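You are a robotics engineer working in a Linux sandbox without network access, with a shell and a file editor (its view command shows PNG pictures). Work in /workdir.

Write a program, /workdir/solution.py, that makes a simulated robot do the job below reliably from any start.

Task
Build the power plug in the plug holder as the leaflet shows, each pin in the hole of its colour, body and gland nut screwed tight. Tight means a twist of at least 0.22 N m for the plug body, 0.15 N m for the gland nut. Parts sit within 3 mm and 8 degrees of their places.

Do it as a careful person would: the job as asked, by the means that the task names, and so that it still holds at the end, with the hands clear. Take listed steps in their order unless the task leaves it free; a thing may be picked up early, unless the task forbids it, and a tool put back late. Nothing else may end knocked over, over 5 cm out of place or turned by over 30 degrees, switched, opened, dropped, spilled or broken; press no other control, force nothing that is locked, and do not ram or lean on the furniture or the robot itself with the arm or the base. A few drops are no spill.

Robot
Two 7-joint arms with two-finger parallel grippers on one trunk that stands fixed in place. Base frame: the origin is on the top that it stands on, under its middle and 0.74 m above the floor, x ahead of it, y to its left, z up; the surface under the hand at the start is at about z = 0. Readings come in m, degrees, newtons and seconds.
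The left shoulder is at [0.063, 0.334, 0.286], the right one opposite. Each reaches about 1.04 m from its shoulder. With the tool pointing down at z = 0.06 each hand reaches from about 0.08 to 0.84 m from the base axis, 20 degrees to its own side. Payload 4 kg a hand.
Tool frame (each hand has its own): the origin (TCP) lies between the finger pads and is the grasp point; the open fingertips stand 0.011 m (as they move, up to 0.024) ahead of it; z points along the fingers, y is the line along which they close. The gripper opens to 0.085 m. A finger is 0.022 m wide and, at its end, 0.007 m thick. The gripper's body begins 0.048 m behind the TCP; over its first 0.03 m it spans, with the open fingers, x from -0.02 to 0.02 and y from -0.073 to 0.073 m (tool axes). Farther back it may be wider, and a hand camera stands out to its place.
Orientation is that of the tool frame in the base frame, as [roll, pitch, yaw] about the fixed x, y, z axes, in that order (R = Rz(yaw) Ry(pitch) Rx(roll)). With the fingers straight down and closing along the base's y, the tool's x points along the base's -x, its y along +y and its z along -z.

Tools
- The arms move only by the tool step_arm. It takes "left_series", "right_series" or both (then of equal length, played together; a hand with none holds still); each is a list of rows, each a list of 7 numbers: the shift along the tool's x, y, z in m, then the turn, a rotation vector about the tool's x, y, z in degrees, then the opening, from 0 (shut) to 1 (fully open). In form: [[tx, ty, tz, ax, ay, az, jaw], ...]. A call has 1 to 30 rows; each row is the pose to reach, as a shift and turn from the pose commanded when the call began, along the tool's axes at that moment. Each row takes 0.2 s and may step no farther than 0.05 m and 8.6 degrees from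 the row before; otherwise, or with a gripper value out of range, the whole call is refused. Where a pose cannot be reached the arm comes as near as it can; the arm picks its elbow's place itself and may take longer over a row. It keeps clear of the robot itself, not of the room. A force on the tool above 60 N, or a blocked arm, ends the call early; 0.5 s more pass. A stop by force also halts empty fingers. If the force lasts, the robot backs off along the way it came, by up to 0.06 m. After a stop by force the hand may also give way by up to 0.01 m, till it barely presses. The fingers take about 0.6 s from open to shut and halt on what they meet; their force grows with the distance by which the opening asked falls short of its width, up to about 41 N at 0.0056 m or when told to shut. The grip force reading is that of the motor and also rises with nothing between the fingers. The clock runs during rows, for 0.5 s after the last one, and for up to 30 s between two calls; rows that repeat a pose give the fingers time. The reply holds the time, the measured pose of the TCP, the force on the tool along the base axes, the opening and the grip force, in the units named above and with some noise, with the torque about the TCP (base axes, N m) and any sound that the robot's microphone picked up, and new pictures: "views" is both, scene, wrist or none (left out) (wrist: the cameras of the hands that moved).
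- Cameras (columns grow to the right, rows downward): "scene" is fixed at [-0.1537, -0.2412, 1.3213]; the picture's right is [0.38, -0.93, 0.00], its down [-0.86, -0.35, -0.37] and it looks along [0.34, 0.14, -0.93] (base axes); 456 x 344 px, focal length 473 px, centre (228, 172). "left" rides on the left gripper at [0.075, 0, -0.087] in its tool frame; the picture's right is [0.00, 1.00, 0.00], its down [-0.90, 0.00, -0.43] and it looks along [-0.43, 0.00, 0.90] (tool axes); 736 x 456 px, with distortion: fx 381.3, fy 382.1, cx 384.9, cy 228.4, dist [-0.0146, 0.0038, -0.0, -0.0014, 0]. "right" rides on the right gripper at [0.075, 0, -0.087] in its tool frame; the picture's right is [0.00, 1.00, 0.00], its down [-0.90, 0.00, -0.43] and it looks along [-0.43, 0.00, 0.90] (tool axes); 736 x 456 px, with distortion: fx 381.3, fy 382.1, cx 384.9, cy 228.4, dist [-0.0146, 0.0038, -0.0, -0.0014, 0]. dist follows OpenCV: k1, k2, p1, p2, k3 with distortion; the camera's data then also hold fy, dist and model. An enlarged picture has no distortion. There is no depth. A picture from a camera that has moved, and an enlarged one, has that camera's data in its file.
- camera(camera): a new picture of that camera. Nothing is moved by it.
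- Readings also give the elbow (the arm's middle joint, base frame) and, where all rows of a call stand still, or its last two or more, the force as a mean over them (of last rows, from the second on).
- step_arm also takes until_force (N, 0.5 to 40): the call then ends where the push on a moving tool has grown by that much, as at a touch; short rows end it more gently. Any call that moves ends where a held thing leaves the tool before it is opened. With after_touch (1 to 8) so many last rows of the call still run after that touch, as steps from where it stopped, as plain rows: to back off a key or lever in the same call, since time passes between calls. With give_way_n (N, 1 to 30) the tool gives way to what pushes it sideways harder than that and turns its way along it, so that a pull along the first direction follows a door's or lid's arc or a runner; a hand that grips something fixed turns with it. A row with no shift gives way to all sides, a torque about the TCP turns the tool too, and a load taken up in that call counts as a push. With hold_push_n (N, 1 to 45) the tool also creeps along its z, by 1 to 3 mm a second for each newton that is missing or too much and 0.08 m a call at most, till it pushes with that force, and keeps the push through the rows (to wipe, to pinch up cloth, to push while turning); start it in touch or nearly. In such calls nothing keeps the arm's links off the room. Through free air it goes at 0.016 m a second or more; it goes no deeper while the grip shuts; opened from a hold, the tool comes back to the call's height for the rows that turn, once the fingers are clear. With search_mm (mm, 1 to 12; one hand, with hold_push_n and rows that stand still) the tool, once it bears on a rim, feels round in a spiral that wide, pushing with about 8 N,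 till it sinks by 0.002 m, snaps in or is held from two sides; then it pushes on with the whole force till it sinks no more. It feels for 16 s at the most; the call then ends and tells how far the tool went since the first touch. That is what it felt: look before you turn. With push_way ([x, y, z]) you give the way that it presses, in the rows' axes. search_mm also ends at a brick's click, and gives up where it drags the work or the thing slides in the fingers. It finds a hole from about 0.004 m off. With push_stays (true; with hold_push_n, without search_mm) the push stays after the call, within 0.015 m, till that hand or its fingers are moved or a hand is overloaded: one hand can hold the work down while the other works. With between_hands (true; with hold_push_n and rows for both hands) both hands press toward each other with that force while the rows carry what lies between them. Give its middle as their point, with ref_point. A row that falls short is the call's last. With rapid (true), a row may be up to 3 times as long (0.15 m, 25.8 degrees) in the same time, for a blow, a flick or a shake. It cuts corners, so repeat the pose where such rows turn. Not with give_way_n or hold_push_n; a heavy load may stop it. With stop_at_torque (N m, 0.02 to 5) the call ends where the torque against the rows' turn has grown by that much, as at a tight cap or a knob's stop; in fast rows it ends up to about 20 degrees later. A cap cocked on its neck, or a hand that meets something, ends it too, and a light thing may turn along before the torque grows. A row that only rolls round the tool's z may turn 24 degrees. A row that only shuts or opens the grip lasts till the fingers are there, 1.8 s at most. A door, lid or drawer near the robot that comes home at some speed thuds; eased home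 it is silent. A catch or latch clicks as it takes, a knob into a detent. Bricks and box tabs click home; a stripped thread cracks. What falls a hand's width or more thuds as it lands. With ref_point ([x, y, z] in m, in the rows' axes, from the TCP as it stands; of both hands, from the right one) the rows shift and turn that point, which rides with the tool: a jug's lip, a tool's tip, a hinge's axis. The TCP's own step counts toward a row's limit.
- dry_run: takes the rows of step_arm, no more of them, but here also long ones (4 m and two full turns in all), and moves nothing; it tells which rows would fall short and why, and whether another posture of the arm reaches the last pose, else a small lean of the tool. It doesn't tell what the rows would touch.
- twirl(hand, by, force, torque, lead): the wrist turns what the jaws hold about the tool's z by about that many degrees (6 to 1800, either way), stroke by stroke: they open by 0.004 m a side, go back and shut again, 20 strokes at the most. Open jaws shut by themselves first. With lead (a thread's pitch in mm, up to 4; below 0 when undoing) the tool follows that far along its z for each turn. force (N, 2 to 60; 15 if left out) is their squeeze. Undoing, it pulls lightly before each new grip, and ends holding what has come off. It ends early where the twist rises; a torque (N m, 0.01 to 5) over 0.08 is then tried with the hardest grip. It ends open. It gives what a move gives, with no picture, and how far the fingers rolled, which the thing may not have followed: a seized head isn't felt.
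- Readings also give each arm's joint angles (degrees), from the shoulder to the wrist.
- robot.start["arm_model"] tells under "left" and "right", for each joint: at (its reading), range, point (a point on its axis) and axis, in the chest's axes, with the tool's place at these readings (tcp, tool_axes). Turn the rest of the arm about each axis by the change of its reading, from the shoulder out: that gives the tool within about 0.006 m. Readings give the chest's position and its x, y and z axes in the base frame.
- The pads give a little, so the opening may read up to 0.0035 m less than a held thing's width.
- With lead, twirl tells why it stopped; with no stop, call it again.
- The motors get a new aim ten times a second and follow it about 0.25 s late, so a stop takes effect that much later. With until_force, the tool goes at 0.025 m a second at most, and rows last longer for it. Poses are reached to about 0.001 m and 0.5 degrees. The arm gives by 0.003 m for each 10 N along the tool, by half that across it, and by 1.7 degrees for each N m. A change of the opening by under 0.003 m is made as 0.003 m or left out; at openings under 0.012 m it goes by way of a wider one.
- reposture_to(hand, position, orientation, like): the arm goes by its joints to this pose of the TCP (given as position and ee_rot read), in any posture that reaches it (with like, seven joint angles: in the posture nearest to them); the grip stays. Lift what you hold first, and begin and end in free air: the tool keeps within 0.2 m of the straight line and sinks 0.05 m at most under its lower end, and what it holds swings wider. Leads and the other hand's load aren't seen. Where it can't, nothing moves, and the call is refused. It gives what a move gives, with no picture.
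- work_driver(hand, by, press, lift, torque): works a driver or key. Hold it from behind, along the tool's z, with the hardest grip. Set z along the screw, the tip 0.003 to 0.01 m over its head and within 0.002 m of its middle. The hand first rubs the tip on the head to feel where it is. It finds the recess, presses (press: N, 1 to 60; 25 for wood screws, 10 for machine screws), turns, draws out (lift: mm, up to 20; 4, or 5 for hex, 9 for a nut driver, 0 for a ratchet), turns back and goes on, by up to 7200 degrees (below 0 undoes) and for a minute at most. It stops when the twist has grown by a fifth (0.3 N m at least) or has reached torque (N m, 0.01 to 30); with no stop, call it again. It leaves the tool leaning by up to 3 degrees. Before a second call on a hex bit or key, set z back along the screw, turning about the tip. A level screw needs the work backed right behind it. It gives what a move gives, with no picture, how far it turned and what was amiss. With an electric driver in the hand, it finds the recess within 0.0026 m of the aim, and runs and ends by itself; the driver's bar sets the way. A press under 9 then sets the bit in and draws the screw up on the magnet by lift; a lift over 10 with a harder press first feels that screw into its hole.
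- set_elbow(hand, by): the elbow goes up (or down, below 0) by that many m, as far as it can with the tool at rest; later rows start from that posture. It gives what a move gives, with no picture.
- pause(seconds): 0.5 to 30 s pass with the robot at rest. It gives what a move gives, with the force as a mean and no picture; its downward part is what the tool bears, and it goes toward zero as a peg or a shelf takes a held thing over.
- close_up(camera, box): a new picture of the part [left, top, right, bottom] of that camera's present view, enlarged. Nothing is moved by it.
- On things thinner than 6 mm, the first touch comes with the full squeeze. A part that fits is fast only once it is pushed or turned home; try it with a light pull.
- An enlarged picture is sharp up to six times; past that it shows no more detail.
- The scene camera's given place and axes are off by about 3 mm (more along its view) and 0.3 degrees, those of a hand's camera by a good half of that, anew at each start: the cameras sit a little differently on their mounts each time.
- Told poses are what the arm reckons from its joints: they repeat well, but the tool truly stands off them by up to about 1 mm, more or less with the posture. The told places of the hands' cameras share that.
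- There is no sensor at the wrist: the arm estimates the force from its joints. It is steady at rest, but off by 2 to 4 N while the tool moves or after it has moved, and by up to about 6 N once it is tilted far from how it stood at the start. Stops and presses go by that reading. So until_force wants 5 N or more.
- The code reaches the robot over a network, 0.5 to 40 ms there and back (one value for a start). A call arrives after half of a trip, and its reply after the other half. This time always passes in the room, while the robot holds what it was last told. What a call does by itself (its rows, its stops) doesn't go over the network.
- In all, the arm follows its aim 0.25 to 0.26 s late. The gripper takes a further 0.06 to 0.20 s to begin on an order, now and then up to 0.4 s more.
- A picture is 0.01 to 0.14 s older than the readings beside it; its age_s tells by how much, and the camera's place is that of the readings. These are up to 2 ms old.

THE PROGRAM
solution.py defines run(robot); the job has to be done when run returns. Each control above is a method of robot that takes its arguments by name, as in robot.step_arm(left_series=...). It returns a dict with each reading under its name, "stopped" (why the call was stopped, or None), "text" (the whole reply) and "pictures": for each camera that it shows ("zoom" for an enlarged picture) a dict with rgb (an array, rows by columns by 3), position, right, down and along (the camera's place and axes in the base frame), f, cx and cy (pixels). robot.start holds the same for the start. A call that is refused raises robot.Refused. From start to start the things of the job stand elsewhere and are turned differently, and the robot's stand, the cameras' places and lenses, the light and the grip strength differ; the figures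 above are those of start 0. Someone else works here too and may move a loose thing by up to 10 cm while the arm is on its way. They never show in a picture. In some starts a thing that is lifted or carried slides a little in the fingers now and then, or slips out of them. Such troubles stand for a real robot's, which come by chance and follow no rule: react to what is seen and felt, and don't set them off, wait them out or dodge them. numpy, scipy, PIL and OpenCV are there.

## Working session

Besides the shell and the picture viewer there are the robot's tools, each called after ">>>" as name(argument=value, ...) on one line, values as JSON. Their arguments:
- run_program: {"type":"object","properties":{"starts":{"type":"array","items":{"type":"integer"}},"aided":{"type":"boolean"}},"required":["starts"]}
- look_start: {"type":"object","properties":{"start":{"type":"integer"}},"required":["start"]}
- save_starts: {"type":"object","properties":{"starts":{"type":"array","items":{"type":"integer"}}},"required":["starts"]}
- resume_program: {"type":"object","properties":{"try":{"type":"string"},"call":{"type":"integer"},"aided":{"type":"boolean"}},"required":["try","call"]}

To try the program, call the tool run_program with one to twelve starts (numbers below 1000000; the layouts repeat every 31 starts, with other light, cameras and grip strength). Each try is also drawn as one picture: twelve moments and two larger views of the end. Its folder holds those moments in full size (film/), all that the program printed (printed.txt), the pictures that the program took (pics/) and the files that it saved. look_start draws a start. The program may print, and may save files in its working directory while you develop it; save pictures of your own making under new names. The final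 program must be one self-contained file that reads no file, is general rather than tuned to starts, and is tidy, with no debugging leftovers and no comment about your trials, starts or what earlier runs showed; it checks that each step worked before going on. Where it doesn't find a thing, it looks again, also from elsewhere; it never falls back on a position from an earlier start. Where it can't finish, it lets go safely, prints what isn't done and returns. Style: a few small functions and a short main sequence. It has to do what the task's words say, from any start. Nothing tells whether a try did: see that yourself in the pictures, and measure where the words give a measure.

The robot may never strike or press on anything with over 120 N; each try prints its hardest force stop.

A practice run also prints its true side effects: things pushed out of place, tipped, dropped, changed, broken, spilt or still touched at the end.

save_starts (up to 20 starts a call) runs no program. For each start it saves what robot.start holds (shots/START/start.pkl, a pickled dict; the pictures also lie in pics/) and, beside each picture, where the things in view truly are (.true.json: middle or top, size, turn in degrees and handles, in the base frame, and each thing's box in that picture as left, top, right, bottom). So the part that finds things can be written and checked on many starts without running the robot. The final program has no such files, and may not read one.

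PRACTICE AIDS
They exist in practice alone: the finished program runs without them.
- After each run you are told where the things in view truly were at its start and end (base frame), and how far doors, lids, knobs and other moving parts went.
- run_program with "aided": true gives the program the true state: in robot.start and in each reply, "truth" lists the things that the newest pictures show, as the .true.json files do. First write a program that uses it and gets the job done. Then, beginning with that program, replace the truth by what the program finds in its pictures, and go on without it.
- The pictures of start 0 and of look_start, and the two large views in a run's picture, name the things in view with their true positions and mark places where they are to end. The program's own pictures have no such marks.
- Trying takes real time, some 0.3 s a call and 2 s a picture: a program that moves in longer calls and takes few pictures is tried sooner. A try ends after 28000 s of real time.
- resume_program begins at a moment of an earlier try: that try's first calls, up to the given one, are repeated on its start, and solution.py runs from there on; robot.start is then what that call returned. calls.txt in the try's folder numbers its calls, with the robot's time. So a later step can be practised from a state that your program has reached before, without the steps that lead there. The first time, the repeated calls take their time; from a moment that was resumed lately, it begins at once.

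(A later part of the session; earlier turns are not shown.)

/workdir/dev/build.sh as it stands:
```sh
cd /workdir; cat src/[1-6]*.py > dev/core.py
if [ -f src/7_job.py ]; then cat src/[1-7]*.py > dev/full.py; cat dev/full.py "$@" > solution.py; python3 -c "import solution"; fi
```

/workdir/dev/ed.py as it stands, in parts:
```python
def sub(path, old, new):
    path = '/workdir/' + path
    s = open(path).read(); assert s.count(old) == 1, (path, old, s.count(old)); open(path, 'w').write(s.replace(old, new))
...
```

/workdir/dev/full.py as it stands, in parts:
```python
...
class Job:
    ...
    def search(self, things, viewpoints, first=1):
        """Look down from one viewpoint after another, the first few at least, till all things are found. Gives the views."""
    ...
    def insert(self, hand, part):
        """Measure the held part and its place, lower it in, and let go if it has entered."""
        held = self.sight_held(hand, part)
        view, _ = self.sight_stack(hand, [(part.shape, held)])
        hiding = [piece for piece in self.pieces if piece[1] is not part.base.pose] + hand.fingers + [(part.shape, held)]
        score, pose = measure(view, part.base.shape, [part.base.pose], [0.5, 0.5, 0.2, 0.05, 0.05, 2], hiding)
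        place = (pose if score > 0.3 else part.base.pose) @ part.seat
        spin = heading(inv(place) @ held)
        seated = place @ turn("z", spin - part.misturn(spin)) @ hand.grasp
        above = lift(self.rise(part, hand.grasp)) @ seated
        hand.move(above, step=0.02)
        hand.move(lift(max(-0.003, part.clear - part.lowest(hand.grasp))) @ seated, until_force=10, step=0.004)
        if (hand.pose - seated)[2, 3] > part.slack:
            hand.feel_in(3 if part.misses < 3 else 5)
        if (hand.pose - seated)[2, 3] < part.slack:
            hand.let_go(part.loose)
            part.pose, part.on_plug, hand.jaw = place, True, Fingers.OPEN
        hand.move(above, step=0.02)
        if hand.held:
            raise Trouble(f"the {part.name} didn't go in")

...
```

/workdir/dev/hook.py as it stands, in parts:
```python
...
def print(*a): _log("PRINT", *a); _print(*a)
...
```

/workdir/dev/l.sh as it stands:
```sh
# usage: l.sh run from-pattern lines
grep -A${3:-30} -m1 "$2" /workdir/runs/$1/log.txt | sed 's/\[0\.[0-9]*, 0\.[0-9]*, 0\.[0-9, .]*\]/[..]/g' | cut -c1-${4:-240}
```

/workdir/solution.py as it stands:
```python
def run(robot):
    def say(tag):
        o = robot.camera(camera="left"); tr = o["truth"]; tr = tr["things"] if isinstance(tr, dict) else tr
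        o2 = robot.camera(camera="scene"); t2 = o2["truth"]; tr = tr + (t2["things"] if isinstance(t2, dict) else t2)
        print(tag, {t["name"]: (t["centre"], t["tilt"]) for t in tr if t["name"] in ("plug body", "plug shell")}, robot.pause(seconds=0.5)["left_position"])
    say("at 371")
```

```bash
cd /workdir/dev; python3 - <<'E'
from ed import *
sub(J, """        if (hand.pose - seated)[2, 3] < part.slack:
            hand.let_go""", """        if (hand.pose - seated)[2, 3] < part.slack + 0.012 * bool(part.thread):  # a thread that has caught would pull the plug out
            hand.let_go""")
E
cd ..; cat src/3_vision.py; sed -n 1,150p src/2_shapes.py
```

```text
# ---------------------------------------------------------------- measuring by edges

class Camera:
    """A pinhole camera with the lens of the picture."""

    def __init__(self, picture, pose):
        self.lens = np.array([[picture["f"], 0, picture["cx"]], [0, picture.get("fy", picture["f"]), picture["cy"]], [0, 0, 1.0]])
        self.lens[:2, 2] -= 0.5
        self.size, self.pose = np.array(picture["rgb"].shape[1::-1]), pose

    eye = property(lambda self: self.pose[:3, 3])

    def but(self, **changes):
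        changed = copy.copy(self)
        vars(changed).update(changes)
        return changed

    def pixels(self, points):
        seen = (np.asarray(points) - self.eye) @ self.pose[:3, :3] @ self.lens.T
        return seen[..., :2] / np.maximum(seen[..., 2:], 1e-6)

    def at_height(self, pixels, z):
        rays = np.insert(np.asarray(pixels, float), 2, 1, axis=-1) @ inv(self.lens).T @ self.pose[:3, :3].T
        return self.eye + rays * ((z - self.eye[2]) / rays[..., 2:])

    def pixel_size(self, point):
        """In mm, at the point."""
        return 1000 * (point - self.eye) @ self.pose[:3, 2] / self.lens[0, 0]

    def shows(self, pixels, border=2):
        return ((pixels >= border) & (pixels < self.size - border)).all(-1)


class View(Camera):
    """A picture together with its camera."""

    def __init__(self, picture, pose):
        super().__init__(picture, pose)
        self.rgb = np.ascontiguousarray(picture["rgb"])
        if "dist" in picture:
            self.rgb = cv2.undistort(self.rgb, self.lens, np.array(picture["dist"], float))
        tone = cv2.GaussianBlur(np.sqrt(self.rgb.astype(np.float32) / 255 + 0.01), (0, 0), 0.8)
        self.slopes = [cv2.Sobel(tone, cv2.CV_32F, i, 1 - i, scale=1 / 8) for i in (1, 0)]

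    @cached_property
    def masks(self):
        """Where the picture shows the mat, and where each colour of the parts."""
        smooth = cv2.GaussianBlur(self.rgb.astype(np.float32) / 255, (0, 0), 0.5)
        hue, saturation, value = cv2.split(cv2.cvtColor(smooth, cv2.COLOR_RGB2HSV))
        teal = (hue > 138) & (hue < 182) & (saturation > 0.4) & (value > 0.15)
        tint, rich, bright = np.percentile([hue[teal], saturation[teal], value[teal]], 60, axis=1) if teal.any() else (160, 0.6, 0.5)
        pale, dark = saturation < 0.58 * rich, value < 0.5 * bright
        mat = (np.abs(hue - tint) < 15) & ~pale & (value > 0.3 * bright)
        masks = {"mat": mat, "any": ~mat, "light": pale & ~dark, "black": dark, "yellow": ~pale & ~dark & (hue > 17) & (hue < 90),
                 "red": binary_dilation(~pale & (value > 0.3 * bright) & (np.abs(wrap(hue + 3)) < 20))}
        return {name: mask.astype(np.float32) for name, mask in masks.items()}

    @cached_property
    def maps(self):
        """At half size, how clearly an edge runs in each of twelve directions."""
        du, dv = (cv2.resize(slope, None, fx=0.5, fy=0.5, interpolation=cv2.INTER_AREA) for slope in self.slopes)
        power = [np.linalg.norm(du * np.cos(a) + dv * np.sin(a), axis=2) for a in np.arange(12) * np.pi / 12]
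        clear = [np.maximum(power[i] - power[i - 6], 0) for i in range(12)]
        return np.stack([cv2.GaussianBlur(c / (c + 0.015), (0, 0), 1.0) for c in clear])

    def contrast(self, edges, offsets):
        """How sharply the colour changes across the edges, and not along them, so many pixels beside them."""
        pixels, normals = (values[:, None] for values in traces(self, edges))
        du, dv = (sample(slope, pixels + offsets[:, None] * normals) for slope in self.slopes)
        across = np.linalg.norm(du * normals[..., :1] + dv * normals[..., 1:], axis=-1)
        along = np.linalg.norm(dv * normals[..., :1] - du * normals[..., 1:], axis=-1)
        return np.maximum(across - along, 0)


def sample(image, pixels):
    grid = pixels.reshape(-1, pixels.shape[-2], 2).astype(np.float32)
    return cv2.remap(image, grid, None, cv2.INTER_LINEAR).reshape(pixels.shape[:-1] + image.shape[2:])


def visible_edges(view, pieces, hiding=()):
    """The edges of the (shape, pose) pieces that neither they nor the hiding ones cover."""
    edges = np.concatenate([carry(pose, shape.edges(carry(inv(pose), view.eye))) for shape, pose in pieces])
    edges = edges[view.shows(view.pixels(edges[:, 0]))]
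    rays = view.eye - edges[:, 0]
    steps = np.r_[0.0004:0.004:0.0006, 0.004:np.linalg.norm(rays, axis=1).max(initial=0) - 0.04:0.0016][:, None, None]
    probes = edges[:, 0] + steps * rays / np.linalg.norm(rays, axis=1, keepdims=True)
    free = np.ones(len(edges), bool)
    for shape, pose in [*pieces, *hiding]:
        free &= ~shape.holds(carry(inv(pose), probes)).any(0)
    return edges[free]


def traces(view, edges):
    """Where the edges lie in the picture, and their normals there."""
    ends = view.pixels(edges)
    normals = (ends[:, 1] - ends[:, 0])[:, ::-1] * [1, -1]
    return ends.mean(1), normals / (np.linalg.norm(normals, axis=1, keepdims=True) + 1e-9)


def sway(view, points, pivot):
    """How the points move in the picture with each of the six motions about the pivot."""
    return np.stack([view.pixels(carry(nudge(six, pivot), points)) - view.pixels(points) for six in 1e-5 * np.eye(6)], -1) / 1e-5


def best_shift(view, edges, pivot, spread):
    """The motion, within the spread, whose shift in the picture lays the edges on most contrast."""
    pixels, normals = traces(view, edges)
    gain = sway(view, edges[:, 0], pivot).mean(0) * spread
    cover = gain @ gain.T + np.eye(2)
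    wide, high = np.minimum(1.5 * np.sqrt(np.diag(cover)), 100).astype(int)
    maps = np.pad(view.maps, ((0, 0), (high, high + 1), (wide, wide + 1)))
    kinds = np.round(np.arctan2(normals[:, 1], normals[:, 0]) * 12 / np.pi).astype(int) % 12
    corners = np.round((pixels - 0.5) / 2).astype(int)
    votes = sum(maps[kind, v:v + 2 * high + 1, u:u + 2 * wide + 1] for kind, (u, v) in zip(kinds, corners))
    shifts = 2.0 * np.stack(np.meshgrid(np.arange(-wide, wide + 1), np.arange(-high, high + 1)), -1)
    votes = votes * (1 - 0.02 * np.sum(shifts @ inv(cover) * shifts, -1))
    return spread * (gain.T @ np.linalg.solve(cover, shifts.reshape(-1, 2)[votes.argmax()]))


def fit(view, pieces, pivot, spread, hiding=()):
    """The share of the pieces' edges that the picture shows, and the motion that lays them there.

    The spread holds the doubt about the pose, in mm and degrees along the axes of the pivot."""
    spread, six = np.r_[np.array(spread[:3]) / 1000, np.radians(spread[3:])], np.zeros(6)
    for width in (None, 6, 4, 2.5, 1.5):
        edges = visible_edges(view, [(shape, nudge(six, pivot) @ pose) for shape, pose in pieces], hiding)
        if len(edges) < 20:
            return 0.0, np.eye(4)
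        if width is None:
            six = best_shift(view, edges, pivot, spread * [1, 1, 1, 0, 0, 0])
            continue
        gain = np.einsum("ni,nij->nj", traces(view, edges)[1], sway(view, edges[:, 0], pivot)) * spread
        offsets, step = np.linspace(-3 * width, 3 * width, 31), np.zeros(6)
        contrast = view.contrast(edges, offsets)
        for _ in range(6):
            near = contrast ** 2 * np.exp(-0.5 * ((offsets - (gain @ step)[:, None]) / width) ** 2) + 1e-12
            weight = near.max(1) / (near.max(1) + 0.015 ** 2) / width ** 2
            pull = gain.T @ (weight * (near @ offsets) / near.sum(1)) - 4 * six / (spread + 1e-12)
            step = np.linalg.solve(gain.T * weight @ gain + 4 * np.eye(6), pull)
        six = six + step * spread
    peak = contrast[:, 12:19].max(1)
    return np.mean(peak / (peak + 0.01) * (peak >= 0.8 * contrast[:, 5:26].max(1))), nudge(six, pivot)


def measure(view, shape, poses, spread, hiding=()):
    """The best score, and its pose, of a shape that is fitted from each of the poses."""
    fits = [fit(view, [(shape, pose)], pose @ lift(shape.height / 2), spread, hiding) for pose in poses]
    return best((score, motion @ pose) for (score, motion), pose in zip(fits, poses))


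def likely_spins(view, shape, pose, hiding):
    """The few turns of the pose about its axis at which the picture shows most of the shape's edges."""
    poses = np.array([pose @ turn("z", angle) for angle in range(0, 360, 3)])
    peaks = [view.contrast(visible_edges(view, [(shape, pose)], hiding), np.arange(-4, 5)).max(1) for pose in poses]
    votes = np.array([np.sum(peak / (peak + 0.01) - 0.4) for peak in peaks])
    votes[(votes < np.roll(votes, 1)) | (votes < np.roll(votes, -1))] = -np.inf
    return poses[np.argsort(-votes)[:3]]


def best(results):
    return max(results, key=lambda result: result[0])


def colour_costs(view, patches):
    """How unlike each of the five patches of points is to each pin colour."""
    seen = np.median(sample(view.rgb, view.pixels(patches)), axis=1)
    known = np.array(list(PIN_COLOURS.values()), float)
    return np.linalg.norm(seen[:, None] / seen.mean() - known / known.mean(), axis=2)
# ---------------------------------------------------------------- the parts' shapes (mm, z up, keys towards +x)

def circle(r, z, x=0.0, y=0.0):
    """A circle as short pieces of edge."""
    angles = np.linspace(0, 2 * np.pi, int(np.clip(3 * r, 14, 60)), endpoint=False)[:, None] + [-0.01, 0.01]
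    return np.stack([x + r * np.cos(angles), y + r * np.sin(angles), z + 0 * angles], -1)


def line(*corners):
    """A chain of lines as short pieces of edge."""
    pieces = []
    for a, b in itertools.pairwise(np.array(corners, float)):
        length = np.linalg.norm(b - a)
        count = int(np.clip(length / 1.2, 2, 24))
        pieces.append(a + (b - a) * ((np.arange(count)[:, None] + 0.5) / count + np.array([-0.1, 0.1]) / length)[..., None])
    return np.concatenate(pieces)


def mirrored(*corners):
    return np.concatenate([line(*corners), line(*corners) * [1, -1, 1]])


class Shape:
    """A turned shape.

    outline: its section as (radius, height); corners given as lists show no rim.
    blocks: what it takes up, as (half length, half width, rounding, bottom, top).
    marks: further edges.  slot: half width and bottom of a cut through the wall."""

    def __init__(self, outline, blocks, marks=(), slot=(0, 0)):
        self.outline, self.blocks, self.slot = np.array(outline, float), np.array(blocks) / 1000, slot
        self.radius, self.height = self.blocks[:, 2].max(), self.blocks[:, 4].max()
        self.flat = self.height < self.radius  # such a shape is the same either way up
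        section = cv2.fillPoly(np.zeros((1000, 700), np.uint8), [np.int32(10 * self.outline + [0, 50])], 1)
        self.section = cv2.erode(section, np.ones((5, 5)))
        rims = [circle(*corner) for corner in outline if isinstance(corner, tuple)]
        self.fixed = np.concatenate([*(rim[~self.in_slot(rim[:, 0])] for rim in rims), *marks])
        rounds = circle(7, 0)[:, 0] / 7
        self.hulls = [np.vstack([r * rounds + np.sign(rounds) * [a, b, 0] + [0, 0, z] for z in ends]) for a, b, r, *ends in self.blocks]
        self.hull = np.vstack(self.hulls)
        self.plain = Shape(outline, blocks) if len(marks) and rims else self

    def in_slot(self, mm):
        return (mm[..., 0] > 0) & (np.abs(mm[..., 1]) < self.slot[0]) & (mm[..., 2] > self.slot[1])

    def holds(self, points):
        mm = 1000 * points
        row = np.clip(10 * mm[..., 2] + 50.5, 0, 999).astype(int)
        column = np.clip(10 * np.hypot(mm[..., 0], mm[..., 1]) + 0.5, 0, 699).astype(int)
        return (self.section[row, column] > 0) & ~self.in_slot(mm)

    def edges(self, eye):
        """Its rims and marks, and its flanks as they show from the eye, in m."""
        pieces = [self.fixed]
        away, bearing = 1000 * np.hypot(eye[0], eye[1]) + 1e-6, np.arctan2(eye[1], eye[0])
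        for (r0, z0), (r1, z1) in itertools.pairwise(self.outline):
            cosine = (r0 + (r1 - r0) / (z1 - z0) * (1000 * eye[2] - z0)) / away if z1 - z0 > 2 else 1
            for angle in bearing + np.arccos(cosine) * np.array([-1, 1]) if abs(cosine) < 0.9 else ():
                pieces.append(line(*[(r * np.cos(angle), r * np.sin(angle), z) for r, z in ((r0, z0), (r1, z1))]))
        return np.concatenate(pieces) / 1000


class Rack(Shape):
    def holds(self, points):
        return block_gap(points, self.blocks[-1]) < -0.0003


class Pin(Shape):
    def __init__(self, shaft, length):
        head = [(6.7, -21), (6.7, -18.6), (5.5, -18.6), (5.5, -2), (4.05, 0), (2.75, 0)]
        super().__init__([[0, 0], [shaft / 2, 0], [shaft, 2], [shaft, length - 21], *((r, length + z) for r, z in head),
                          [2.75, length - 8], [0, length - 8]],
                         [(0, 0, shaft, 0, length - 21), (0, 0, 6.7, length - 21, length - 18), (0, 0, 5.5, length - 18, length)],
                         marks=4 * [circle(shaft, 0.75 * shaft)])  # the tip tells most about how a held pin has swung


class Fingers:
    """The fingers at an opening, in the tool frame (m)."""
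    OPEN = 0.085

    def __init__(self, opening):
        self.half = opening / 2
        self.tip = np.sqrt(0.0565 ** 2 - (self.half - 0.0058) ** 2) - 0.0323

    def holds(self, points):
        x, y, back = np.abs(points[..., 0]), np.abs(points[..., 1]) - self.half, self.tip - points[..., 2]
        pad = (x < 0.0115) & (y > 0) & (y < np.where(back > 0.005, 0.014, 0.0075)) & (back > -0.0005)
        return pad | ((x < 0.02) & (back > 0.04) & (y > np.interp(points[..., 2], [-0.05, -0.02], [-self.half, 0])))

    def edges(self, eye):
        """The edges of the pads when fully open, as the hand's own camera sees them."""
        return np.concatenate([mirrored((11, 49.1, 5), (11, 49.1, -26.8), (11, 43.94, -26.8)),
                               mirrored((11, 43.94, 5), (11, 43.94, -26.8), (-11, 43.94, -26.8)),
                               mirrored((-11, 42.66, -26.8), (-11, 42.66, 5)),
                               mirrored((-6, 42.66, 10.6), (6, 42.66, 10.6)),
                               mirrored((10, 43.7, 8.5), (10, 48.1, 8.5))]) / 1000

    def balls(self):
        """Balls (x, y, z, radius) that cover the hand, with a margin."""
        half, tip = self.half, self.tip
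        side = [(x, half + y, tip - back, 0.0015) for x in (-0.0105, 0, 0.0105)
                for y, back in ((0.0005, 0.0015), (0.0065, 0.0015), (0.012, 0.008))]
        side += [(x, half + 0.007, tip - back, 0.008) for x in (-0.005, 0.005) for back in (0.016, 0.03)]
        side += [(0, half + 0.018, tip - 0.05, 0.023), (0, 0.6 * half + 0.032, -0.055, 0.022),
                 (0, 0.056, -0.075, 0.023), (0.05, 0.026, -0.146, 0.034)]
        middle = [(0, 0, -0.088, 0.042), (0, 0, -0.122, 0.048), (0.08, 0, -0.097, 0.027), (0.052, 0, -0.11, 0.02)]
        return np.array(side + [(x, -y, z, r) for x, y, z, r in side] + middle)


class Bare:
    """Only the edges of a shape: it hides nothing."""

    def __init__(self, shape):
        self.edges = shape.edges

    def holds(self, points):
        return np.zeros(points.shape[:-1], bool)


HOLES = [(15.15 * np.cos(a), 15.15 * np.sin(a)) for a in np.radians(72 * np.arange(5))]  # in the order of the colours
PIN_COLOURS = {"green": (25, 140, 55), "brown": (125, 70, 30), "black": (30, 32, 32), "grey": (140, 145, 148), "blue": (20, 85, 190)}
SOCKETS = [frame((0, 0.038 * place, 0.0065)) for place in range(-2, 3)]

HOLDER = Shape([[29.85, 10], [38.2, 10], (38.2, 35), (30.9, 35), (29.85, 30.6), (29.85, 10)],
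               [(44, 50, 6, 0, 10), (0, 0, 38.2, 0, 35)],
               [mirrored((44, 56, 10), (-44, 56, 10)), mirrored((50, 50, 10), (50, 0, 10)),
                mirrored((-50, 50, 10), (-50, 0, 10)), mirrored((36.9, 9.8, 35), (29.9, 7.9, 35)),
                mirrored((38.3, 0, 10), (38.3, 6.9, 10), (48.25, 6.9, 10), (48.25, 0, 10)),
                *(circle(4, 11.8, x, y) for x in (-40, 40) for y in (-46, 46))], slot=(10.5, 0))
RACK = Rack([[0, 0]], [(17, 112, 0, 0, 4), (13.5, 95, 0, 0, 36)], [mirrored((13.5, 0, 36), (13.5, 95, 36), (-13.5, 95, 36), (-13.5, 0, 36))])
SHELL = Shape([(24.9, 0), (28.8, 0), [28.8, 39], [29.55, 40.5], (29.55, 47), (25.7, 47), (25.7, 63.3), (25, 64), (23.8, 64),
               (23.1, 63.2), (23.1, 44), (20, 44), [20, 41], [24.9, 41]],
              [(0, 0, 29.5, 0, 47), (0, 0, 25.7, 0, 64)],
              [mirrored((24.9, 6.5, 47), (24.9, 6.5, 63.3), (22.4, 6.2, 63.9), (22.2, 6.2, 47)),
               mirrored((28.2, 6.7, 20), (33, 6.7, 20), (33, 0, 20)), mirrored((33, 6.7, 20), (33, 6.7, 1), (33, 0, 1))],
              slot=(7, 47.5))
CARRIER = Shape([[0, 0], [21.4, 0], (22.55, 1.2), (22.55, 30), [0, 30]], [(0, 0, 22.5, 0, 30)],
                [*(circle(7.08, 30, *hole) for hole in HOLES), circle(5.55, 30, *HOLES[0]),
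                 *(circle(4.53, 30, *hole) for hole in HOLES[1:]), circle(4.3, 0, *HOLES[0]),
                 *(circle(3.3, 0, *hole) for hole in HOLES[1:]), mirrored((22, 5.35, 30), (24.8, 5.35, 30), (24.8, 0, 30))])
PIN, EARTH_PIN = Pin(2.75, 83), Pin(3.8, 85)
RETAINER = Shape([[0, 0], (24.25, 0.2), (24.25, 11.6), [0, 11.6]], [(0, 0, 24.2, 0, 12)],
                 [circle(5.95, 11.4, *hole) for hole in HOLES])
RING = Shape([(26.1, 0.2), (29.45, 0.2), (29.45, 7.6), (26.1, 7.6)], [(0, 0, 29.5, 0, 8)])
BODY = Shape([(26.8, 0), (29.4, 0), (29.4, 42), (18.7, 62.5), [18.7, 64.5], [17.2, 64.5], (17.2, 78.8), (14.6, 78.8), [14.6, 60],
              [26.8, 40]], [(0, 0, 29.5, 0, 42), (0, 0, 24.5, 0, 52), (0, 0, 19.5, 0, 63), (0, 0, 17.3, 0, 79)])
CAGE = Shape([(11.85, 0), (14.1, 0), (14.1, 23.4), [13.4, 24], (12.9, 24), (11.85, 23)], [(0, 0, 14.1, 0, 24)])
GROMMET = Shape([[7, 0], [10.7, 0], (11.35, 0.7), [11.35, 16], (13.45, 16), (13.45, 24.3), [12.4, 25], [7.8, 25], (7.05, 24.2)],
                [(0, 0, 11.4, 0, 16), (0, 0, 13.5, 16, 25)])
NUT = Shape([[18, 0], (22.5, 0), (22.5, 28.4), (20.1, 33), (8.92, 33), (8.92, 28.5), [18, 28.5]], [(0, 0, 22.5, 0, 33)])
```

```bash
cd /workdir; sh dev/build.sh dev/hook.py; python3 - <<'E'
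import glob,re
rows=[]
for f in sorted(glob.glob('runs/0[56][0-9]_start*/log.txt')):
    L=open(f).read().split('\n')
    for i,l in enumerate(L):
        m=re.search(r'sight_held (\w+( pin)?) .* lean (\S+) yaw',l)
        if m:
            nxt=L[i+1:i+8]; j=next((k for k,x in enumerate(nxt) if ' insert ' in x),None)
            if j is None: continue
            seg=nxt[:j+1]; feel=any('FEEL' in x for x in seg); bad="didn't go in" in seg[-1]
            z=[re.search(r'part at \[([^\]]*)\]',x) for x in seg]; z=[float(x[1].split()[2]) for x in z if x]
            rows.append((m[1] if 'pin' not in m[1] else 'pin',abs(float(m[3])),feel,bad,z[0] if z else None,f))
import collections
for name in ['shell','carrier','pin','retainer','ring','body','cage','grommet','nut']:
    for lo,hi in ((0,20),(20,50),(50,90)):
        r=[x for x in rows if x[0]==name and lo<=x[1]<hi]
        if r: print(name,lo,hi,len(r),'feel',sum(x[2] for x in r),'bad',sum(x[3] for x in r), [x[5][5:-8] for x in r if x[3]][:8], 'z range', min(x[4] for x in r if x[4] is not None), max(x[4] for x in r if x[4] is not None))
E
```

```text
shell 0 20 74 feel 1 bad 0 [] z range -0.0 2.2
shell 20 50 12 feel 0 bad 0 [] z range 0.3 2.6
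carrier 0 20 68 feel 1 bad 0 [] z range -0.7 0.5
carrier 20 50 14 feel 0 bad 0 [] z range -0.6 0.3
pin 0 20 304 feel 3 bad 3 ['051_start53', '051_start53', '051_start53'] z range 14.5 20.1
pin 20 50 43 feel 4 bad 2 ['050_start25', '050_start26'] z range -1.9 24.8
pin 50 90 48 feel 4 bad 2 ['050_start25', '050_start25'] z range 4.4 27.2
retainer 0 20 54 feel 1 bad 0 [] z range -0.5 1.2
retainer 20 50 22 feel 0 bad 0 [] z range -0.3 1.0
ring 0 20 62 feel 0 bad 0 [] z range 42.9 49.4
ring 20 50 12 feel 0 bad 0 [] z range 45.9 49.9
body 0 20 1 feel 0 bad 0 [] z range -3.3 -3.3
body 20 50 34 feel 10 bad 0 [] z range -2.7 2.5
body 50 90 37 feel 1 bad 1 ['066_start118'] z range -3.7 1.6
cage 0 20 47 feel 8 bad 0 [] z range -1.8 0.6
cage 20 50 14 feel 5 bad 0 [] z range -1.5 8.2
cage 50 90 3 feel 0 bad 0 [] z range 5.0 7.4
grommet 0 20 56 feel 3 bad 0 [] z range -3.6 6.1
grommet 20 50 7 feel 1 bad 0 [] z range -2.1 2.1
grommet 50 90 7 feel 4 bad 1 ['053_start78'] z range 1.0 8.1
nut 0 20 54 feel 0 bad 0 [] z range -1.6 0.5
nut 20 50 8 feel 0 bad 0 [] z range -1.1 -0.2
```

>>> run_program(starts=[126,127,128,129,130,131,132,133,134,135,136,137], aided=true)

```text
start 126: the program ran to its end; ended at 935 s after 499 calls; force stops 0; side effects: none; picture: runs/068_start126/film.png
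truly, at the start (base frame, m): plug shell middle [0.249, 0.016, 0.032], turned -4.0 degrees; contact carrier middle [0.184, 0.487, 0.015], turned -26.0 degrees; pin retainer middle [0.361, 0.124, 0.006], turned 26.0 degrees; sealing ring middle [0.384, 0.225, 0.004], turned -89.0 degrees; cable grommet middle [0.172, -0.263, 0.013], turned -119.0 degrees; plug body middle [0.432, 0.351, 0.03], turned -79.0 degrees; gland nut middle [0.124, 0.045, 0.017], turned 103.0 degrees; leaflet middle [0.582, 0.054, 0.133], turned -76.0 degrees; parts carton middle [0.605, -0.34, 0.075], turned -92.0 degrees
truly, at the end (base frame, m): plug shell middle [0.238, 0.125, 0.042], turned -91.0 degrees; contact carrier middle [0.238, 0.125, 0.069], turned -93.0 degrees; pin retainer middle [0.239, 0.125, 0.092], turned 51.0 degrees; sealing ring middle [0.239, 0.125, 0.061], turned -129.0 degrees; cable grommet middle [0.239, 0.125, 0.149], turned -79.0 degrees; plug body middle [0.24, 0.125, 0.104], turned -110.0 degrees; gland nut middle [0.24, 0.125, 0.15], turned 2.0 degrees
Trying again: the cage didn't go in.

start 127: the program ran to its end; ended at 897 s after 506 calls; force stops 0; side effects: none; picture: runs/068_start127/film.png
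truly, at the start (base frame, m): plug shell middle [0.251, 0.223, 0.032], turned -50.0 degrees; contact carrier middle [0.157, 0.333, 0.015], turned -112.0 degrees; pin retainer middle [0.426, 0.318, 0.006], turned -40.0 degrees; sealing ring middle [0.367, -0.114, 0.004], turned -168.0 degrees; clamping cage middle [0.442, -0.299, 0.012], turned -3.0 degrees; cable grommet middle [0.331, -0.364, 0.013], turned -4.0 degrees; plug body middle [0.451, 0.018, 0.03], turned -27.0 degrees; gland nut middle [0.197, -0.314, 0.017], turned 58.0 degrees; leaflet middle [0.646, -0.008, 0.133], turned -98.0 degrees; parts carton middle [0.655, -0.39, 0.075], turned -92.0 degrees
truly, at the end (base frame, m): plug shell middle [0.288, 0.074, 0.042], turned -92.0 degrees; contact carrier middle [0.288, 0.074, 0.069], turned -93.0 degrees; green contact pin middle [0.274, 0.075, 0.062], turned -77.0 degrees; brown contact pin middle [0.284, 0.06, 0.063], turned -33.0 degrees; black contact pin middle [0.301, 0.065, 0.063], turned -33.0 degrees; grey contact pin middle [0.302, 0.083, 0.063], turned -92.0 degrees; blue contact pin middle [0.285, 0.089, 0.063], turned -63.0 degrees; pin retainer middle [0.289, 0.074, 0.092], turned -165.0 degrees; sealing ring middle [0.29, 0.074, 0.061], turned -149.0 degrees; cable grommet middle [0.29, 0.074, 0.149], turned 56.0 degrees; plug body middle [0.29, 0.074, 0.104], turned 23.0 degrees; gland nut middle [0.29, 0.074, 0.15], turned -107.0 degrees

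start 128: the program ran to its end; ended at 933 s after 503 calls; force stops 0; side effects: none; picture: runs/068_start128/film.png
truly, at the start (base frame, m): plug shell middle [0.205, 0.136, 0.032], turned -136.0 degrees; contact carrier middle [0.332, 0.267, 0.015], turned 47.0 degrees; green contact pin middle [0.23, -0.148, 0.049], turned -90.0 degrees; brown contact pin middle [0.23, -0.034, 0.048], turned -90.0 degrees; black contact pin middle [0.23, -0.186, 0.048], turned -90.0 degrees; grey contact pin middle [0.23, -0.072, 0.048], turned -90.0 degrees; blue contact pin middle [0.23, -0.11, 0.048], turned -90.0 degrees; pin retainer middle [0.292, 0.533, 0.006], turned -12.0 degrees; sealing ring middle [0.064, 0.2, 0.004], turned 56.0 degrees; clamping cage middle [0.363, 0.126, 0.012], turned 116.0 degrees; cable grommet middle [0.07, -0.124, 0.013], turned -74.0 degrees; plug body middle [0.174, 0.356, 0.03], turned 158.0 degrees; gland nut middle [0.351, -0.171, 0.017], turned -167.0 degrees; leaflet middle [0.581, 0.175, 0.133], turned -82.0 degrees; parts carton middle [0.605, -0.24, 0.075], turned -92.0 degrees; parts carton middle [0.605, 0.56, 0.075], turned -87.0 degrees
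truly, at the end (base frame, m): plug shell middle [0.238, 0.225, 0.042], turned -91.0 degrees; contact carrier middle [0.238, 0.225, 0.069], turned -91.0 degrees; pin retainer middle [0.239, 0.225, 0.092], turned -91.0 degrees; sealing ring middle [0.239, 0.225, 0.061], turned 94.0 degrees; clamping cage middle [0.24, 0.225, 0.141], turned 131.0 degrees; cable grommet middle [0.24, 0.226, 0.149], turned 10.0 degrees; plug body middle [0.24, 0.225, 0.104], turned -64.0 degrees; gland nut middle [0.24, 0.225, 0.15], turned 35.0 degrees

start 129: the program ran to its end; ended at 877 s after 481 calls; force stops 0; side effects: none; picture: runs/068_start129/film.png
truly, at the start (base frame, m): plug shell middle [0.337, 0.11, 0.032], turned -84.0 degrees; contact carrier middle [0.119, 0.186, 0.015], turned -142.0 degrees; green contact pin middle [0.23, -0.148, 0.049], turned -90.0 degrees; brown contact pin middle [0.23, -0.034, 0.048], turned -90.0 degrees; black contact pin middle [0.23, -0.186, 0.048], turned -90.0 degrees; grey contact pin middle [0.23, -0.072, 0.048], turned -90.0 degrees; blue contact pin middle [0.23, -0.11, 0.048], turned -90.0 degrees; pin retainer middle [0.257, 0.364, 0.006], turned 71.0 degrees; sealing ring middle [0.171, 0.037, 0.004], turned 132.0 degrees; clamping cage middle [0.369, 0.01, 0.012], turned 111.0 degrees; cable grommet middle [0.02, -0.176, 0.013], turned 1.0 degrees; plug body middle [0.354, 0.432, 0.03], turned -68.0 degrees; gland nut middle [0.305, -0.223, 0.017], turned -136.0 degrees; leaflet middle [0.602, 0.18, 0.133], turned -94.0 degrees; parts carton middle [0.605, -0.24, 0.075], turned -92.0 degrees
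truly, at the end (base frame, m): plug shell middle [0.238, 0.225, 0.042], turned -90.0 degrees; contact carrier middle [0.238, 0.225, 0.069], turned -91.0 degrees; pin retainer middle [0.239, 0.226, 0.092], turned 53.0 degrees; sealing ring middle [0.24, 0.225, 0.061], turned 71.0 degrees; clamping cage middle [0.239, 0.225, 0.141], turned 37.0 degrees; cable grommet middle [0.239, 0.225, 0.149], turned 9.0 degrees; plug body middle [0.24, 0.225, 0.104], turned 51.0 degrees; gland nut middle [0.24, 0.225, 0.15], turned 92.0 degrees

start 130: the program ran to its end; ended at 1121 s after 558 calls; force stops 0; side effects: none; picture: runs/068_start130/film.png
truly, at the start (base frame, m): plug shell middle [0.295, 0.23, 0.032], turned -79.0 degrees; contact carrier middle [0.013, 0.179, 0.015], turned -38.0 degrees; green contact pin middle [0.13, -0.148, 0.049], turned -90.0 degrees; brown contact pin middle [0.13, -0.034, 0.048], turned -90.0 degrees; black contact pin middle [0.13, -0.186, 0.048], turned -90.0 degrees; grey contact pin middle [0.13, -0.072, 0.048], turned -90.0 degrees; blue contact pin middle [0.13, -0.11, 0.048], turned -90.0 degrees; pin retainer middle [0.309, 0.335, 0.006], turned 76.0 degrees; sealing ring middle [0.026, 0.422, 0.004], turned 175.0 degrees; clamping cage middle [0.154, 0.102, 0.012], turned 144.0 degrees; cable grommet middle [-0.007, -0.104, 0.013], turned 51.0 degrees; plug body middle [0.279, 0.493, 0.03], turned -133.0 degrees; gland nut middle [0.191, -0.013, 0.017], turned -152.0 degrees; parts carton middle [0.505, 0.56, 0.075], turned -87.0 degrees; leaflet middle [0.507, 0.154, 0.133], turned -86.0 degrees; parts carton middle [0.505, -0.24, 0.075], turned -92.0 degrees
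truly, at the end (base frame, m): plug shell middle [0.139, 0.225, 0.042], turned -92.0 degrees; pin retainer middle [0.141, 0.225, 0.092], turned -164.0 degrees; sealing ring middle [0.141, 0.225, 0.061], turned 126.0 degrees; clamping cage middle [0.141, 0.225, 0.141], turned 122.0 degrees; cable grommet middle [0.14, 0.225, 0.149], turned 53.0 degrees; plug body middle [0.14, 0.225, 0.104], turned -96.0 degrees; gland nut middle [0.14, 0.225, 0.15], turned -3.0 degrees

start 131: the program ran to its end; ended at 1000 s after 541 calls; force stops 0; side effects: none; picture: runs/068_start131/film.png
truly, at the start (base frame, m): plug shell middle [0.411, 0.252, 0.032], turned 55.0 degrees; contact carrier middle [0.146, 0.183, 0.015], turned -16.0 degrees; green contact pin middle [0.23, -0.148, 0.049], turned -90.0 degrees; black contact pin middle [0.23, -0.186, 0.048], turned -90.0 degrees; grey contact pin middle [0.23, -0.072, 0.048], turned -90.0 degrees; blue contact pin middle [0.23, -0.11, 0.048], turned -90.0 degrees; pin retainer middle [0.251, 0.447, 0.006], turned -20.0 degrees; sealing ring middle [0.172, 0.079, 0.004], turned 157.0 degrees; clamping cage middle [0.346, 0.108, 0.012], turned -167.0 degrees; cable grommet middle [0.335, -0.244, 0.013], turned -21.0 degrees; plug body middle [0.06, 0.504, 0.03], turned -76.0 degrees; gland nut middle [0.414, 0.011, 0.017], turned 118.0 degrees; parts carton middle [0.605, -0.24, 0.075], turned -92.0 degrees; leaflet middle [0.6, 0.169, 0.133], turned -92.0 degrees; parts carton middle [0.605, 0.56, 0.075], turned -87.0 degrees
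truly, at the end (base frame, m): plug shell middle [0.238, 0.225, 0.042], turned -91.0 degrees; contact carrier middle [0.239, 0.224, 0.069], turned -91.0 degrees; pin retainer middle [0.24, 0.224, 0.092], turned -19.0 degrees; sealing ring middle [0.239, 0.225, 0.061], turned 111.0 degrees; clamping cage middle [0.24, 0.225, 0.141], turned -149.0 degrees; cable grommet middle [0.24, 0.225, 0.149], turned 53.0 degrees; plug body middle [0.239, 0.225, 0.104], turned -96.0 degrees; gland nut middle [0.239, 0.225, 0.15], turned -87.0 degrees

start 132: the program ran to its end; ended at 968 s after 513 calls; force stops 0; side effects: none; picture: runs/068_start132/film.png
truly, at the start (base frame, m): plug shell middle [0.336, 0.472, 0.032], turned 172.0 degrees; contact carrier middle [0.392, 0.179, 0.015], turned -88.0 degrees; green contact pin middle [0.23, -0.248, 0.049], turned -90.0 degrees; black contact pin middle [0.23, -0.286, 0.048], turned -90.0 degrees; sealing ring middle [0.165, 0.199, 0.004], turned 162.0 degrees; clamping cage middle [0.236, -0.023, 0.012], turned 95.0 degrees; cable grommet middle [0.347, -0.315, 0.013], turned -68.0 degrees; plug body middle [0.302, 0.299, 0.03], turned 19.0 degrees; gland nut middle [0.087, 0.064, 0.017], turned 26.0 degrees; parts carton middle [0.605, 0.46, 0.075], turned -87.0 degrees; leaflet middle [0.61, 0.068, 0.133], turned -85.0 degrees; parts carton middle [0.605, -0.34, 0.075], turned -92.0 degrees
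truly, at the end (base frame, m): plug shell middle [0.239, 0.125, 0.042], turned -91.0 degrees; contact carrier middle [0.239, 0.125, 0.069], turned -90.0 degrees; pin retainer middle [0.24, 0.126, 0.092], turned 126.0 degrees; sealing ring middle [0.241, 0.125, 0.061], turned -170.0 degrees; clamping cage middle [0.241, 0.125, 0.141], turned 115.0 degrees; cable grommet middle [0.241, 0.125, 0.149], turned -41.0 degrees; plug body middle [0.24, 0.125, 0.104], turned 2.0 degrees; gland nut middle [0.24, 0.125, 0.15], turned 142.0 degrees

start 133: the program ran to its end; ended at 961 s after 519 calls; force stops 0; side effects: none; picture: runs/068_start133/film.png
truly, at the start (base frame, m): plug shell middle [0.101, 0.206, 0.032], turned -98.0 degrees; green contact pin middle [0.23, -0.148, 0.049], turned -90.0 degrees; brown contact pin middle [0.23, -0.034, 0.048], turned -90.0 degrees; black contact pin middle [0.23, -0.186, 0.048], turned -90.0 degrees; grey contact pin middle [0.23, -0.072, 0.048], turned -90.0 degrees; blue contact pin middle [0.23, -0.11, 0.048], turned -90.0 degrees; pin retainer middle [0.372, 0.206, 0.006], turned 71.0 degrees; sealing ring middle [0.116, 0.534, 0.004], turned -11.0 degrees; clamping cage middle [0.327, 0.042, 0.012], turned -105.0 degrees; cable grommet middle [0.152, 0.087, 0.013], turned -63.0 degrees; plug body middle [0.263, 0.45, 0.03], turned -144.0 degrees; gland nut middle [0.16, -0.246, 0.017], turned 66.0 degrees; parts carton middle [0.605, -0.24, 0.075], turned -92.0 degrees; leaflet middle [0.557, 0.176, 0.133], turned -87.0 degrees; parts carton middle [0.605, 0.56, 0.075], turned -87.0 degrees
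truly, at the end (base frame, m): plug shell middle [0.238, 0.225, 0.042], turned -92.0 degrees; contact carrier middle [0.238, 0.225, 0.069], turned -91.0 degrees; pin retainer middle [0.239, 0.225, 0.092], turned 52.0 degrees; sealing ring middle [0.24, 0.225, 0.061], turned -40.0 degrees; cable grommet middle [0.24, 0.225, 0.149], turned -105.0 degrees; plug body middle [0.24, 0.225, 0.104], turned -96.0 degrees; gland nut middle [0.24, 0.225, 0.15], turned -108.0 degrees

start 134: the program ran to its end; ended at 985 s after 530 calls; force stops 0; side effects: none; picture: runs/068_start134/film.png
truly, at the start (base frame, m): plug shell middle [0.204, 0.021, 0.032], turned 53.0 degrees; contact carrier middle [0.348, 0.214, 0.015], turned -56.0 degrees; green contact pin middle [0.18, -0.248, 0.049], turned -90.0 degrees; brown contact pin middle [0.18, -0.134, 0.048], turned -90.0 degrees; black contact pin middle [0.18, -0.286, 0.048], turned -90.0 degrees; grey contact pin middle [0.18, -0.172, 0.048], turned -90.0 degrees; blue contact pin middle [0.18, -0.21, 0.048], turned -90.0 degrees; sealing ring middle [0.177, 0.509, 0.004], turned -27.0 degrees; clamping cage middle [0.106, 0.047, 0.012], turned 18.0 degrees; plug body middle [0.31, 0.054, 0.03], turned -104.0 degrees; gland nut middle [0.348, -0.172, 0.017], turned 86.0 degrees; leaflet middle [0.513, 0.076, 0.133], turned -90.0 degrees; parts carton middle [0.555, -0.34, 0.075], turned -92.0 degrees; parts carton middle [0.555, 0.46, 0.075], turned -87.0 degrees
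truly, at the end (base frame, m): plug shell middle [0.188, 0.124, 0.042], turned -91.0 degrees; contact carrier middle [0.189, 0.124, 0.069], turned -91.0 degrees; pin retainer middle [0.19, 0.124, 0.092], turned 53.0 degrees; sealing ring middle [0.19, 0.124, 0.061], turned -104.0 degrees; cable grommet middle [0.19, 0.124, 0.149], turned -106.0 degrees; plug body middle [0.19, 0.124, 0.104], turned -13.0 degrees; gland nut middle [0.19, 0.124, 0.15], turned -134.0 degrees

start 135: the program ran to its end; ended at 1003 s after 523 calls; force stops 0; side effects: none; picture: runs/068_start135/film.png
truly, at the start (base frame, m): plug shell middle [0.318, 0.188, 0.032], turned 169.0 degrees; contact carrier middle [0.148, 0.269, 0.015], turned -93.0 degrees; green contact pin middle [0.18, -0.198, 0.049], turned -90.0 degrees; black contact pin middle [0.18, -0.236, 0.048], turned -90.0 degrees; grey contact pin middle [0.18, -0.122, 0.048], turned -90.0 degrees; blue contact pin middle [0.18, -0.16, 0.048], turned -90.0 degrees; sealing ring middle [0.279, 0.07, 0.004], turned -124.0 degrees; clamping cage middle [0.072, -0.048, 0.012], turned -136.0 degrees; cable grommet middle [0.183, 0.078, 0.013], turned 34.0 degrees; plug body middle [0.265, 0.479, 0.03], turned 24.0 degrees; gland nut middle [0.053, 0.12, 0.017], turned -89.0 degrees; leaflet middle [0.555, 0.132, 0.133], turned -92.0 degrees; parts carton middle [0.555, 0.51, 0.075], turned -87.0 degrees; parts carton middle [0.555, -0.29, 0.075], turned -92.0 degrees
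truly, at the end (base frame, m): plug shell middle [0.188, 0.174, 0.042], turned -91.0 degrees; contact carrier middle [0.189, 0.174, 0.069], turned -91.0 degrees; pin retainer middle [0.189, 0.174, 0.092], turned -163.0 degrees; sealing ring middle [0.191, 0.175, 0.061], turned -137.0 degrees; cable grommet middle [0.191, 0.174, 0.149], turned 46.0 degrees; plug body middle [0.19, 0.174, 0.104], turned 29.0 degrees; gland nut middle [0.19, 0.174, 0.15], turned 34.0 degrees

start 136: the program ran to its end; ended at 891 s after 469 calls; force stops 0; side effects: none; picture: runs/068_start136/film.png
truly, at the start (base frame, m): plug shell middle [0.186, -0.158, 0.032], turned 103.0 degrees; contact carrier middle [0.076, 0.097, 0.015], turned -140.0 degrees; pin retainer middle [0.243, 0.148, 0.006], turned -125.0 degrees; sealing ring middle [0.39, 0.218, 0.004], turned -1.0 degrees; clamping cage middle [0.27, -0.515, 0.012], turned 171.0 degrees; cable grommet middle [0.078, -0.096, 0.013], turned -97.0 degrees; plug body middle [0.324, 0.046, 0.03], turned 155.0 degrees; gland nut middle [0.268, -0.168, 0.017], turned -10.0 degrees; leaflet middle [0.537, -0.102, 0.133], turned -105.0 degrees; parts carton middle [0.555, -0.49, 0.075], turned -92.0 degrees; parts carton middle [0.555, 0.31, 0.075], turned -87.0 degrees
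truly, at the end (base frame, m): plug shell middle [0.188, -0.025, 0.042], turned -91.0 degrees; contact carrier middle [0.188, -0.026, 0.069], turned -94.0 degrees; green contact pin middle [0.174, -0.025, 0.062], turned -19.0 degrees; brown contact pin middle [0.184, -0.04, 0.063], turned -109.0 degrees; black contact pin middle [0.201, -0.036, 0.063], turned -153.0 degrees; grey contact pin middle [0.202, -0.018, 0.063], turned -79.0 degrees; blue contact pin middle [0.186, -0.011, 0.063], turned -78.0 degrees; pin retainer middle [0.189, -0.026, 0.092], turned 122.0 degrees; sealing ring middle [0.19, -0.026, 0.061], turned 22.0 degrees; clamping cage middle [0.19, -0.025, 0.141], turned -23.0 degrees; cable grommet middle [0.19, -0.025, 0.149], turned -48.0 degrees; plug body middle [0.19, -0.025, 0.104], turned -13.0 degrees; gland nut middle [0.19, -0.025, 0.15], turned 126.0 degrees

start 137: the program ran to its end; ended at 853 s after 477 calls; force stops 0; side effects: none; picture: runs/068_start137/film.png
truly, at the start (base frame, m): plug shell middle [0.102, 0.031, 0.032], turned -87.0 degrees; contact carrier middle [0.133, 0.212, 0.015], turned 92.0 degrees; pin retainer middle [0.207, 0.489, 0.006], turned -82.0 degrees; sealing ring middle [0.266, 0.369, 0.004], turned -82.0 degrees; clamping cage middle [0.123, -0.09, 0.012], turned -75.0 degrees; cable grommet middle [0.387, 0.048, 0.013], turned -137.0 degrees; plug body middle [0.365, 0.256, 0.03], turned 178.0 degrees; gland nut middle [0.33, -0.299, 0.017], turned -107.0 degrees; leaflet middle [0.598, 0.02, 0.133], turned -84.0 degrees; parts carton middle [0.605, -0.39, 0.075], turned -92.0 degrees
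truly, at the end (base frame, m): plug shell middle [0.238, 0.075, 0.042], turned -91.0 degrees; contact carrier middle [0.239, 0.075, 0.069], turned -92.0 degrees; pin retainer middle [0.24, 0.075, 0.092], turned -165.0 degrees; sealing ring middle [0.239, 0.075, 0.061], turned -99.0 degrees; cable grommet middle [0.239, 0.074, 0.149], turned -96.0 degrees; plug body middle [0.24, 0.074, 0.104], turned 117.0 degrees; gland nut middle [0.24, 0.074, 0.15], turned 98.0 degrees
```

```bash
cd /workdir; python3 dev/s2.py 068 | cut -c1-330
```

```text
== runs/068_start126
   cage ... nogo nogo put ck+
== runs/068_start127
== runs/068_start128
== runs/068_start129
== runs/068_start130
== runs/068_start131
== runs/068_start132
== runs/068_start133
== runs/068_start134
== runs/068_start135
== runs/068_start136
== runs/068_start137
```

```bash
cd /workdir; sh dev/l.sh 068_start126 "STATE build_in cage" 24 230; grep -h "twirl STOP" runs/068_start126/log.txt | cut -c1-220
```

```text
 629.9 #373 STATE build_in cage
 629.9 #373 STATE inspect cage
 634.1 #374    travel left glide  4.2s [ 97.  30.  16. 106. -11.  47. -76.] off [ 9. 12. -8.  8.]
 635.1 #376 sight cage True o96 [0.42] [-0.4  0.6 -0.9  0.  -0.4 -0. ] [ 71.8 -97.   11.1] yaw 3.8 tilt 0 true [ 73. -97.  12.] yaw -163 tilt 0 [0.1s]
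 635.1 #376 plan cage left lean -0 yaw -221 cost 0.22 at [ 71.58 -97.04  40.75] [0.4s]
 637.4 #377    travel left glide  2.3s [ 92.  28.   5. 105.  -2.  48. -45.] off [ 3.  4. -3.  2.]
 639.2 #380 sight cage True o97 [0.46] [ 0.5  0.5 -0.3 -0.2 -0.  -0. ] [ 72.3 -96.5  10.8] yaw 3.8 tilt 0 true [ 73. -97.  12.] yaw -163 tilt 0 [0.1s]
 641.3 #383 sight cage True o98 [0.49] [ 0.2 -0.   0.7 -0.1 -0.   0. ] [ 72.5 -96.5  11.5] yaw 3.8 tilt 0 true [ 73. -97.  12.] yaw -163 tilt 0 [0.1s]
 651.2 #388    travel left glide cage 4.7s [ 69.  -2.  13. 131.   0.  51. -41.] off [18. 18.  1. -1.]
 652.3 #390 sight_held cage o99 [..] [-2.4  0.2  0.3 -0.2  6.8 -0. ] left lean -0 yaw -195 cost 0.13 at [239.27 124.55 170.9 ] 0.0282 [0.5s]
 652.3 #391 sight_stack o100 [0.57] [ 0.2 -0.3  0.1 -0.2 -0.2 -0.1] [1.3s]
 657.1 #393    step_arm STOP stopped in row 6 (left hand): until_force [-0.8 -1.3 -0.7] z 0.1853 []
 674.2 #394    FEEL [-1.3  1.8 -1.3] ["left joints allow a turn about the tool's z of: [210.0, -150.0]", 'the left tool went since the first touch: [-0.0014, 0.0012, -0.0003]']
 675.0 #395 insert TROUBLE the cage didn't go in o101 [0.59] [ 0.  -0.   0.  -0.  -0.   0.1]
 675.0 #395 PRINT Trying again: the cage didn't go in.
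 676.7 #396    travel left glide cage 1.7s [ 64.  -2.  11. 132.  -0.  51. -23.] off [15. 14.  0. -1.]
 677.7 #398 sight_held cage o102 [..] [-0.7 -0.1 -2.6 -1.1  8.1  0.1] left lean 1 yaw -210 cost 0.07 at [240.76 123.67 171.81] 0.0282 [0.5s]
 677.7 #399 sight_stack o103 [0.53] [ 0.2 -0.2 -0.2  0.1  0.1  0.1] [1.4s]
 683.4 #401    step_arm STOP stopped in row 8 (left hand): until_force [-1.3  0.8  0.9] z 0.1701 []
 683.4 #401    let_go cage part at [   0.6   -0.5   -0.2   -0.3   -0.1 -164.4] [-1.3  0.8  0.9]
 686.1 #403 insert o104 [0.54] [-0.  -0.1 -0.  -0.  -0.  -0. ] [2.1s]
 689.2 #404    travel left glide  3.1s [  66.    4.   18.  126.   -2.   50. -106.] off [19. 20. -2.  3.]
 690.2 #406 sight_stack o105 [0.65] [-0.2  0.3  0.7 -0.1  0.1  0. ] [1.6s]
 690.2 #407 check cage True tint 819.67 absent gromm 0.52 tint 0.50 o106 [..] [ 0.6  0.1 -0.6 -0.9  0.3 -0. ] [ 0.6 -0.1 -0.6 -0.9  0.3 -0. ] true [240. 125. 141.] yaw -149 tilt 0 [2.0s]
 690.2 #407 STATE build_in grommet
 532.0 #349    twirl STOP  [-0.4 -0.1  1.7] z 0.1124 ['fingers rolled: 75.0', 'strokes: 2']
 541.6 #351    twirl STOP  [-1.  -0.7  0.2] z 0.1116 ['fingers rolled: 75.0', 'strokes: 2']
 551.3 #353    twirl STOP  [-0.4 -1.1 -0.9] z 0.1113 ['fingers rolled: 75.0', 'strokes: 2']
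 561.0 #355    twirl STOP  [ 0.3 -0.8 -1.1] z 0.1104 ['fingers rolled: 75.0', 'strokes: 2']
 570.6 #357    twirl STOP  [-0.3 -0.7 -0.2] z 0.11 ['fingers rolled: 75.0', 'strokes: 2']
 580.1 #359    twirl STOP  [-1.3 -0.8 -1. ] z 0.1093 ['fingers rolled: 75.0', 'strokes: 2']
 589.9 #361    twirl STOP  [-0.8 -0.8 -1. ] z 0.1088 ['fingers rolled: 75.0', 'strokes: 2']
 599.5 #363    twirl STOP  [-1.2 -0.3  0. ] z 0.108 ['fingers rolled: 75.0', 'strokes: 2']
 609.2 #365    twirl STOP  [-0.7 -0.3  0. ] z 0.1076 ['fingers rolled: 75.0', 'strokes: 2']
 625.8 #367    twirl STOP the twist at the wrist rose to the torque asked for [-1.  -0.5 -0.9] z 0.1072 ['fingers rolled: 42.0', 'strokes: 2']
 798.4 #466    twirl STOP  [-0.3 -0.1 -1.6] z 0.1725 ['fingers rolled: 75.0', 'strokes: 2']
 808.1 #468    twirl STOP  [-0.7 -0.6 -1.3] z 0.1719 ['fingers rolled: 75.0', 'strokes: 2']
 817.7 #470    twirl STOP  [-1.8 -0.7  0.4] z 0.1719 ['fingers rolled: 75.0', 'strokes: 2']
 827.4 #472    twirl STOP  [-1.2 -2.2  0. ] z 0.1711 ['fingers rolled: 75.0', 'strokes: 2']
 837.0 #474    twirl STOP  [-0.8 -0.6 -0.9] z 0.1708 ['fingers rolled: 75.0', 'strokes: 2']
 846.7 #476    twirl STOP  [-1.3 -0.4 -0.7] z 0.1699 ['fingers rolled: 75.0', 'strokes: 2']
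 856.5 #478    twirl STOP  [-0.1 -0.3 -0.6] z 0.1694 ['fingers rolled: 75.0', 'strokes: 2']
 866.3 #480    twirl STOP  [-1. -1. -1.] z 0.1696 ['fingers rolled: 75.0', 'strokes: 2']
 876.0 #482    twirl STOP  [-1.  -1.8 -0.8] z 0.169 ['fingers rolled: 75.0', 'strokes: 2']
 885.7 #484    twirl STOP  [-2.3 -0.9 -1.4] z 0.1683 ['fingers rolled: 75.0', 'strokes: 2']
 895.4 #486    twirl STOP  [-1.2 -0.8 -0.3] z 0.168 ['fingers rolled: 75.0', 'strokes: 2']
 905.1 #488    twirl STOP  [-2.  -1.4 -0.6] z 0.1675 ['fingers rolled: 75.0', 'strokes: 2']
 920.2 #490    twirl STOP the twist at the wrist rose to the torque asked for [-0.9 -1.  -0.4] z 0.1668 ['fingers rolled: 12.0', 'strokes: 2']
```

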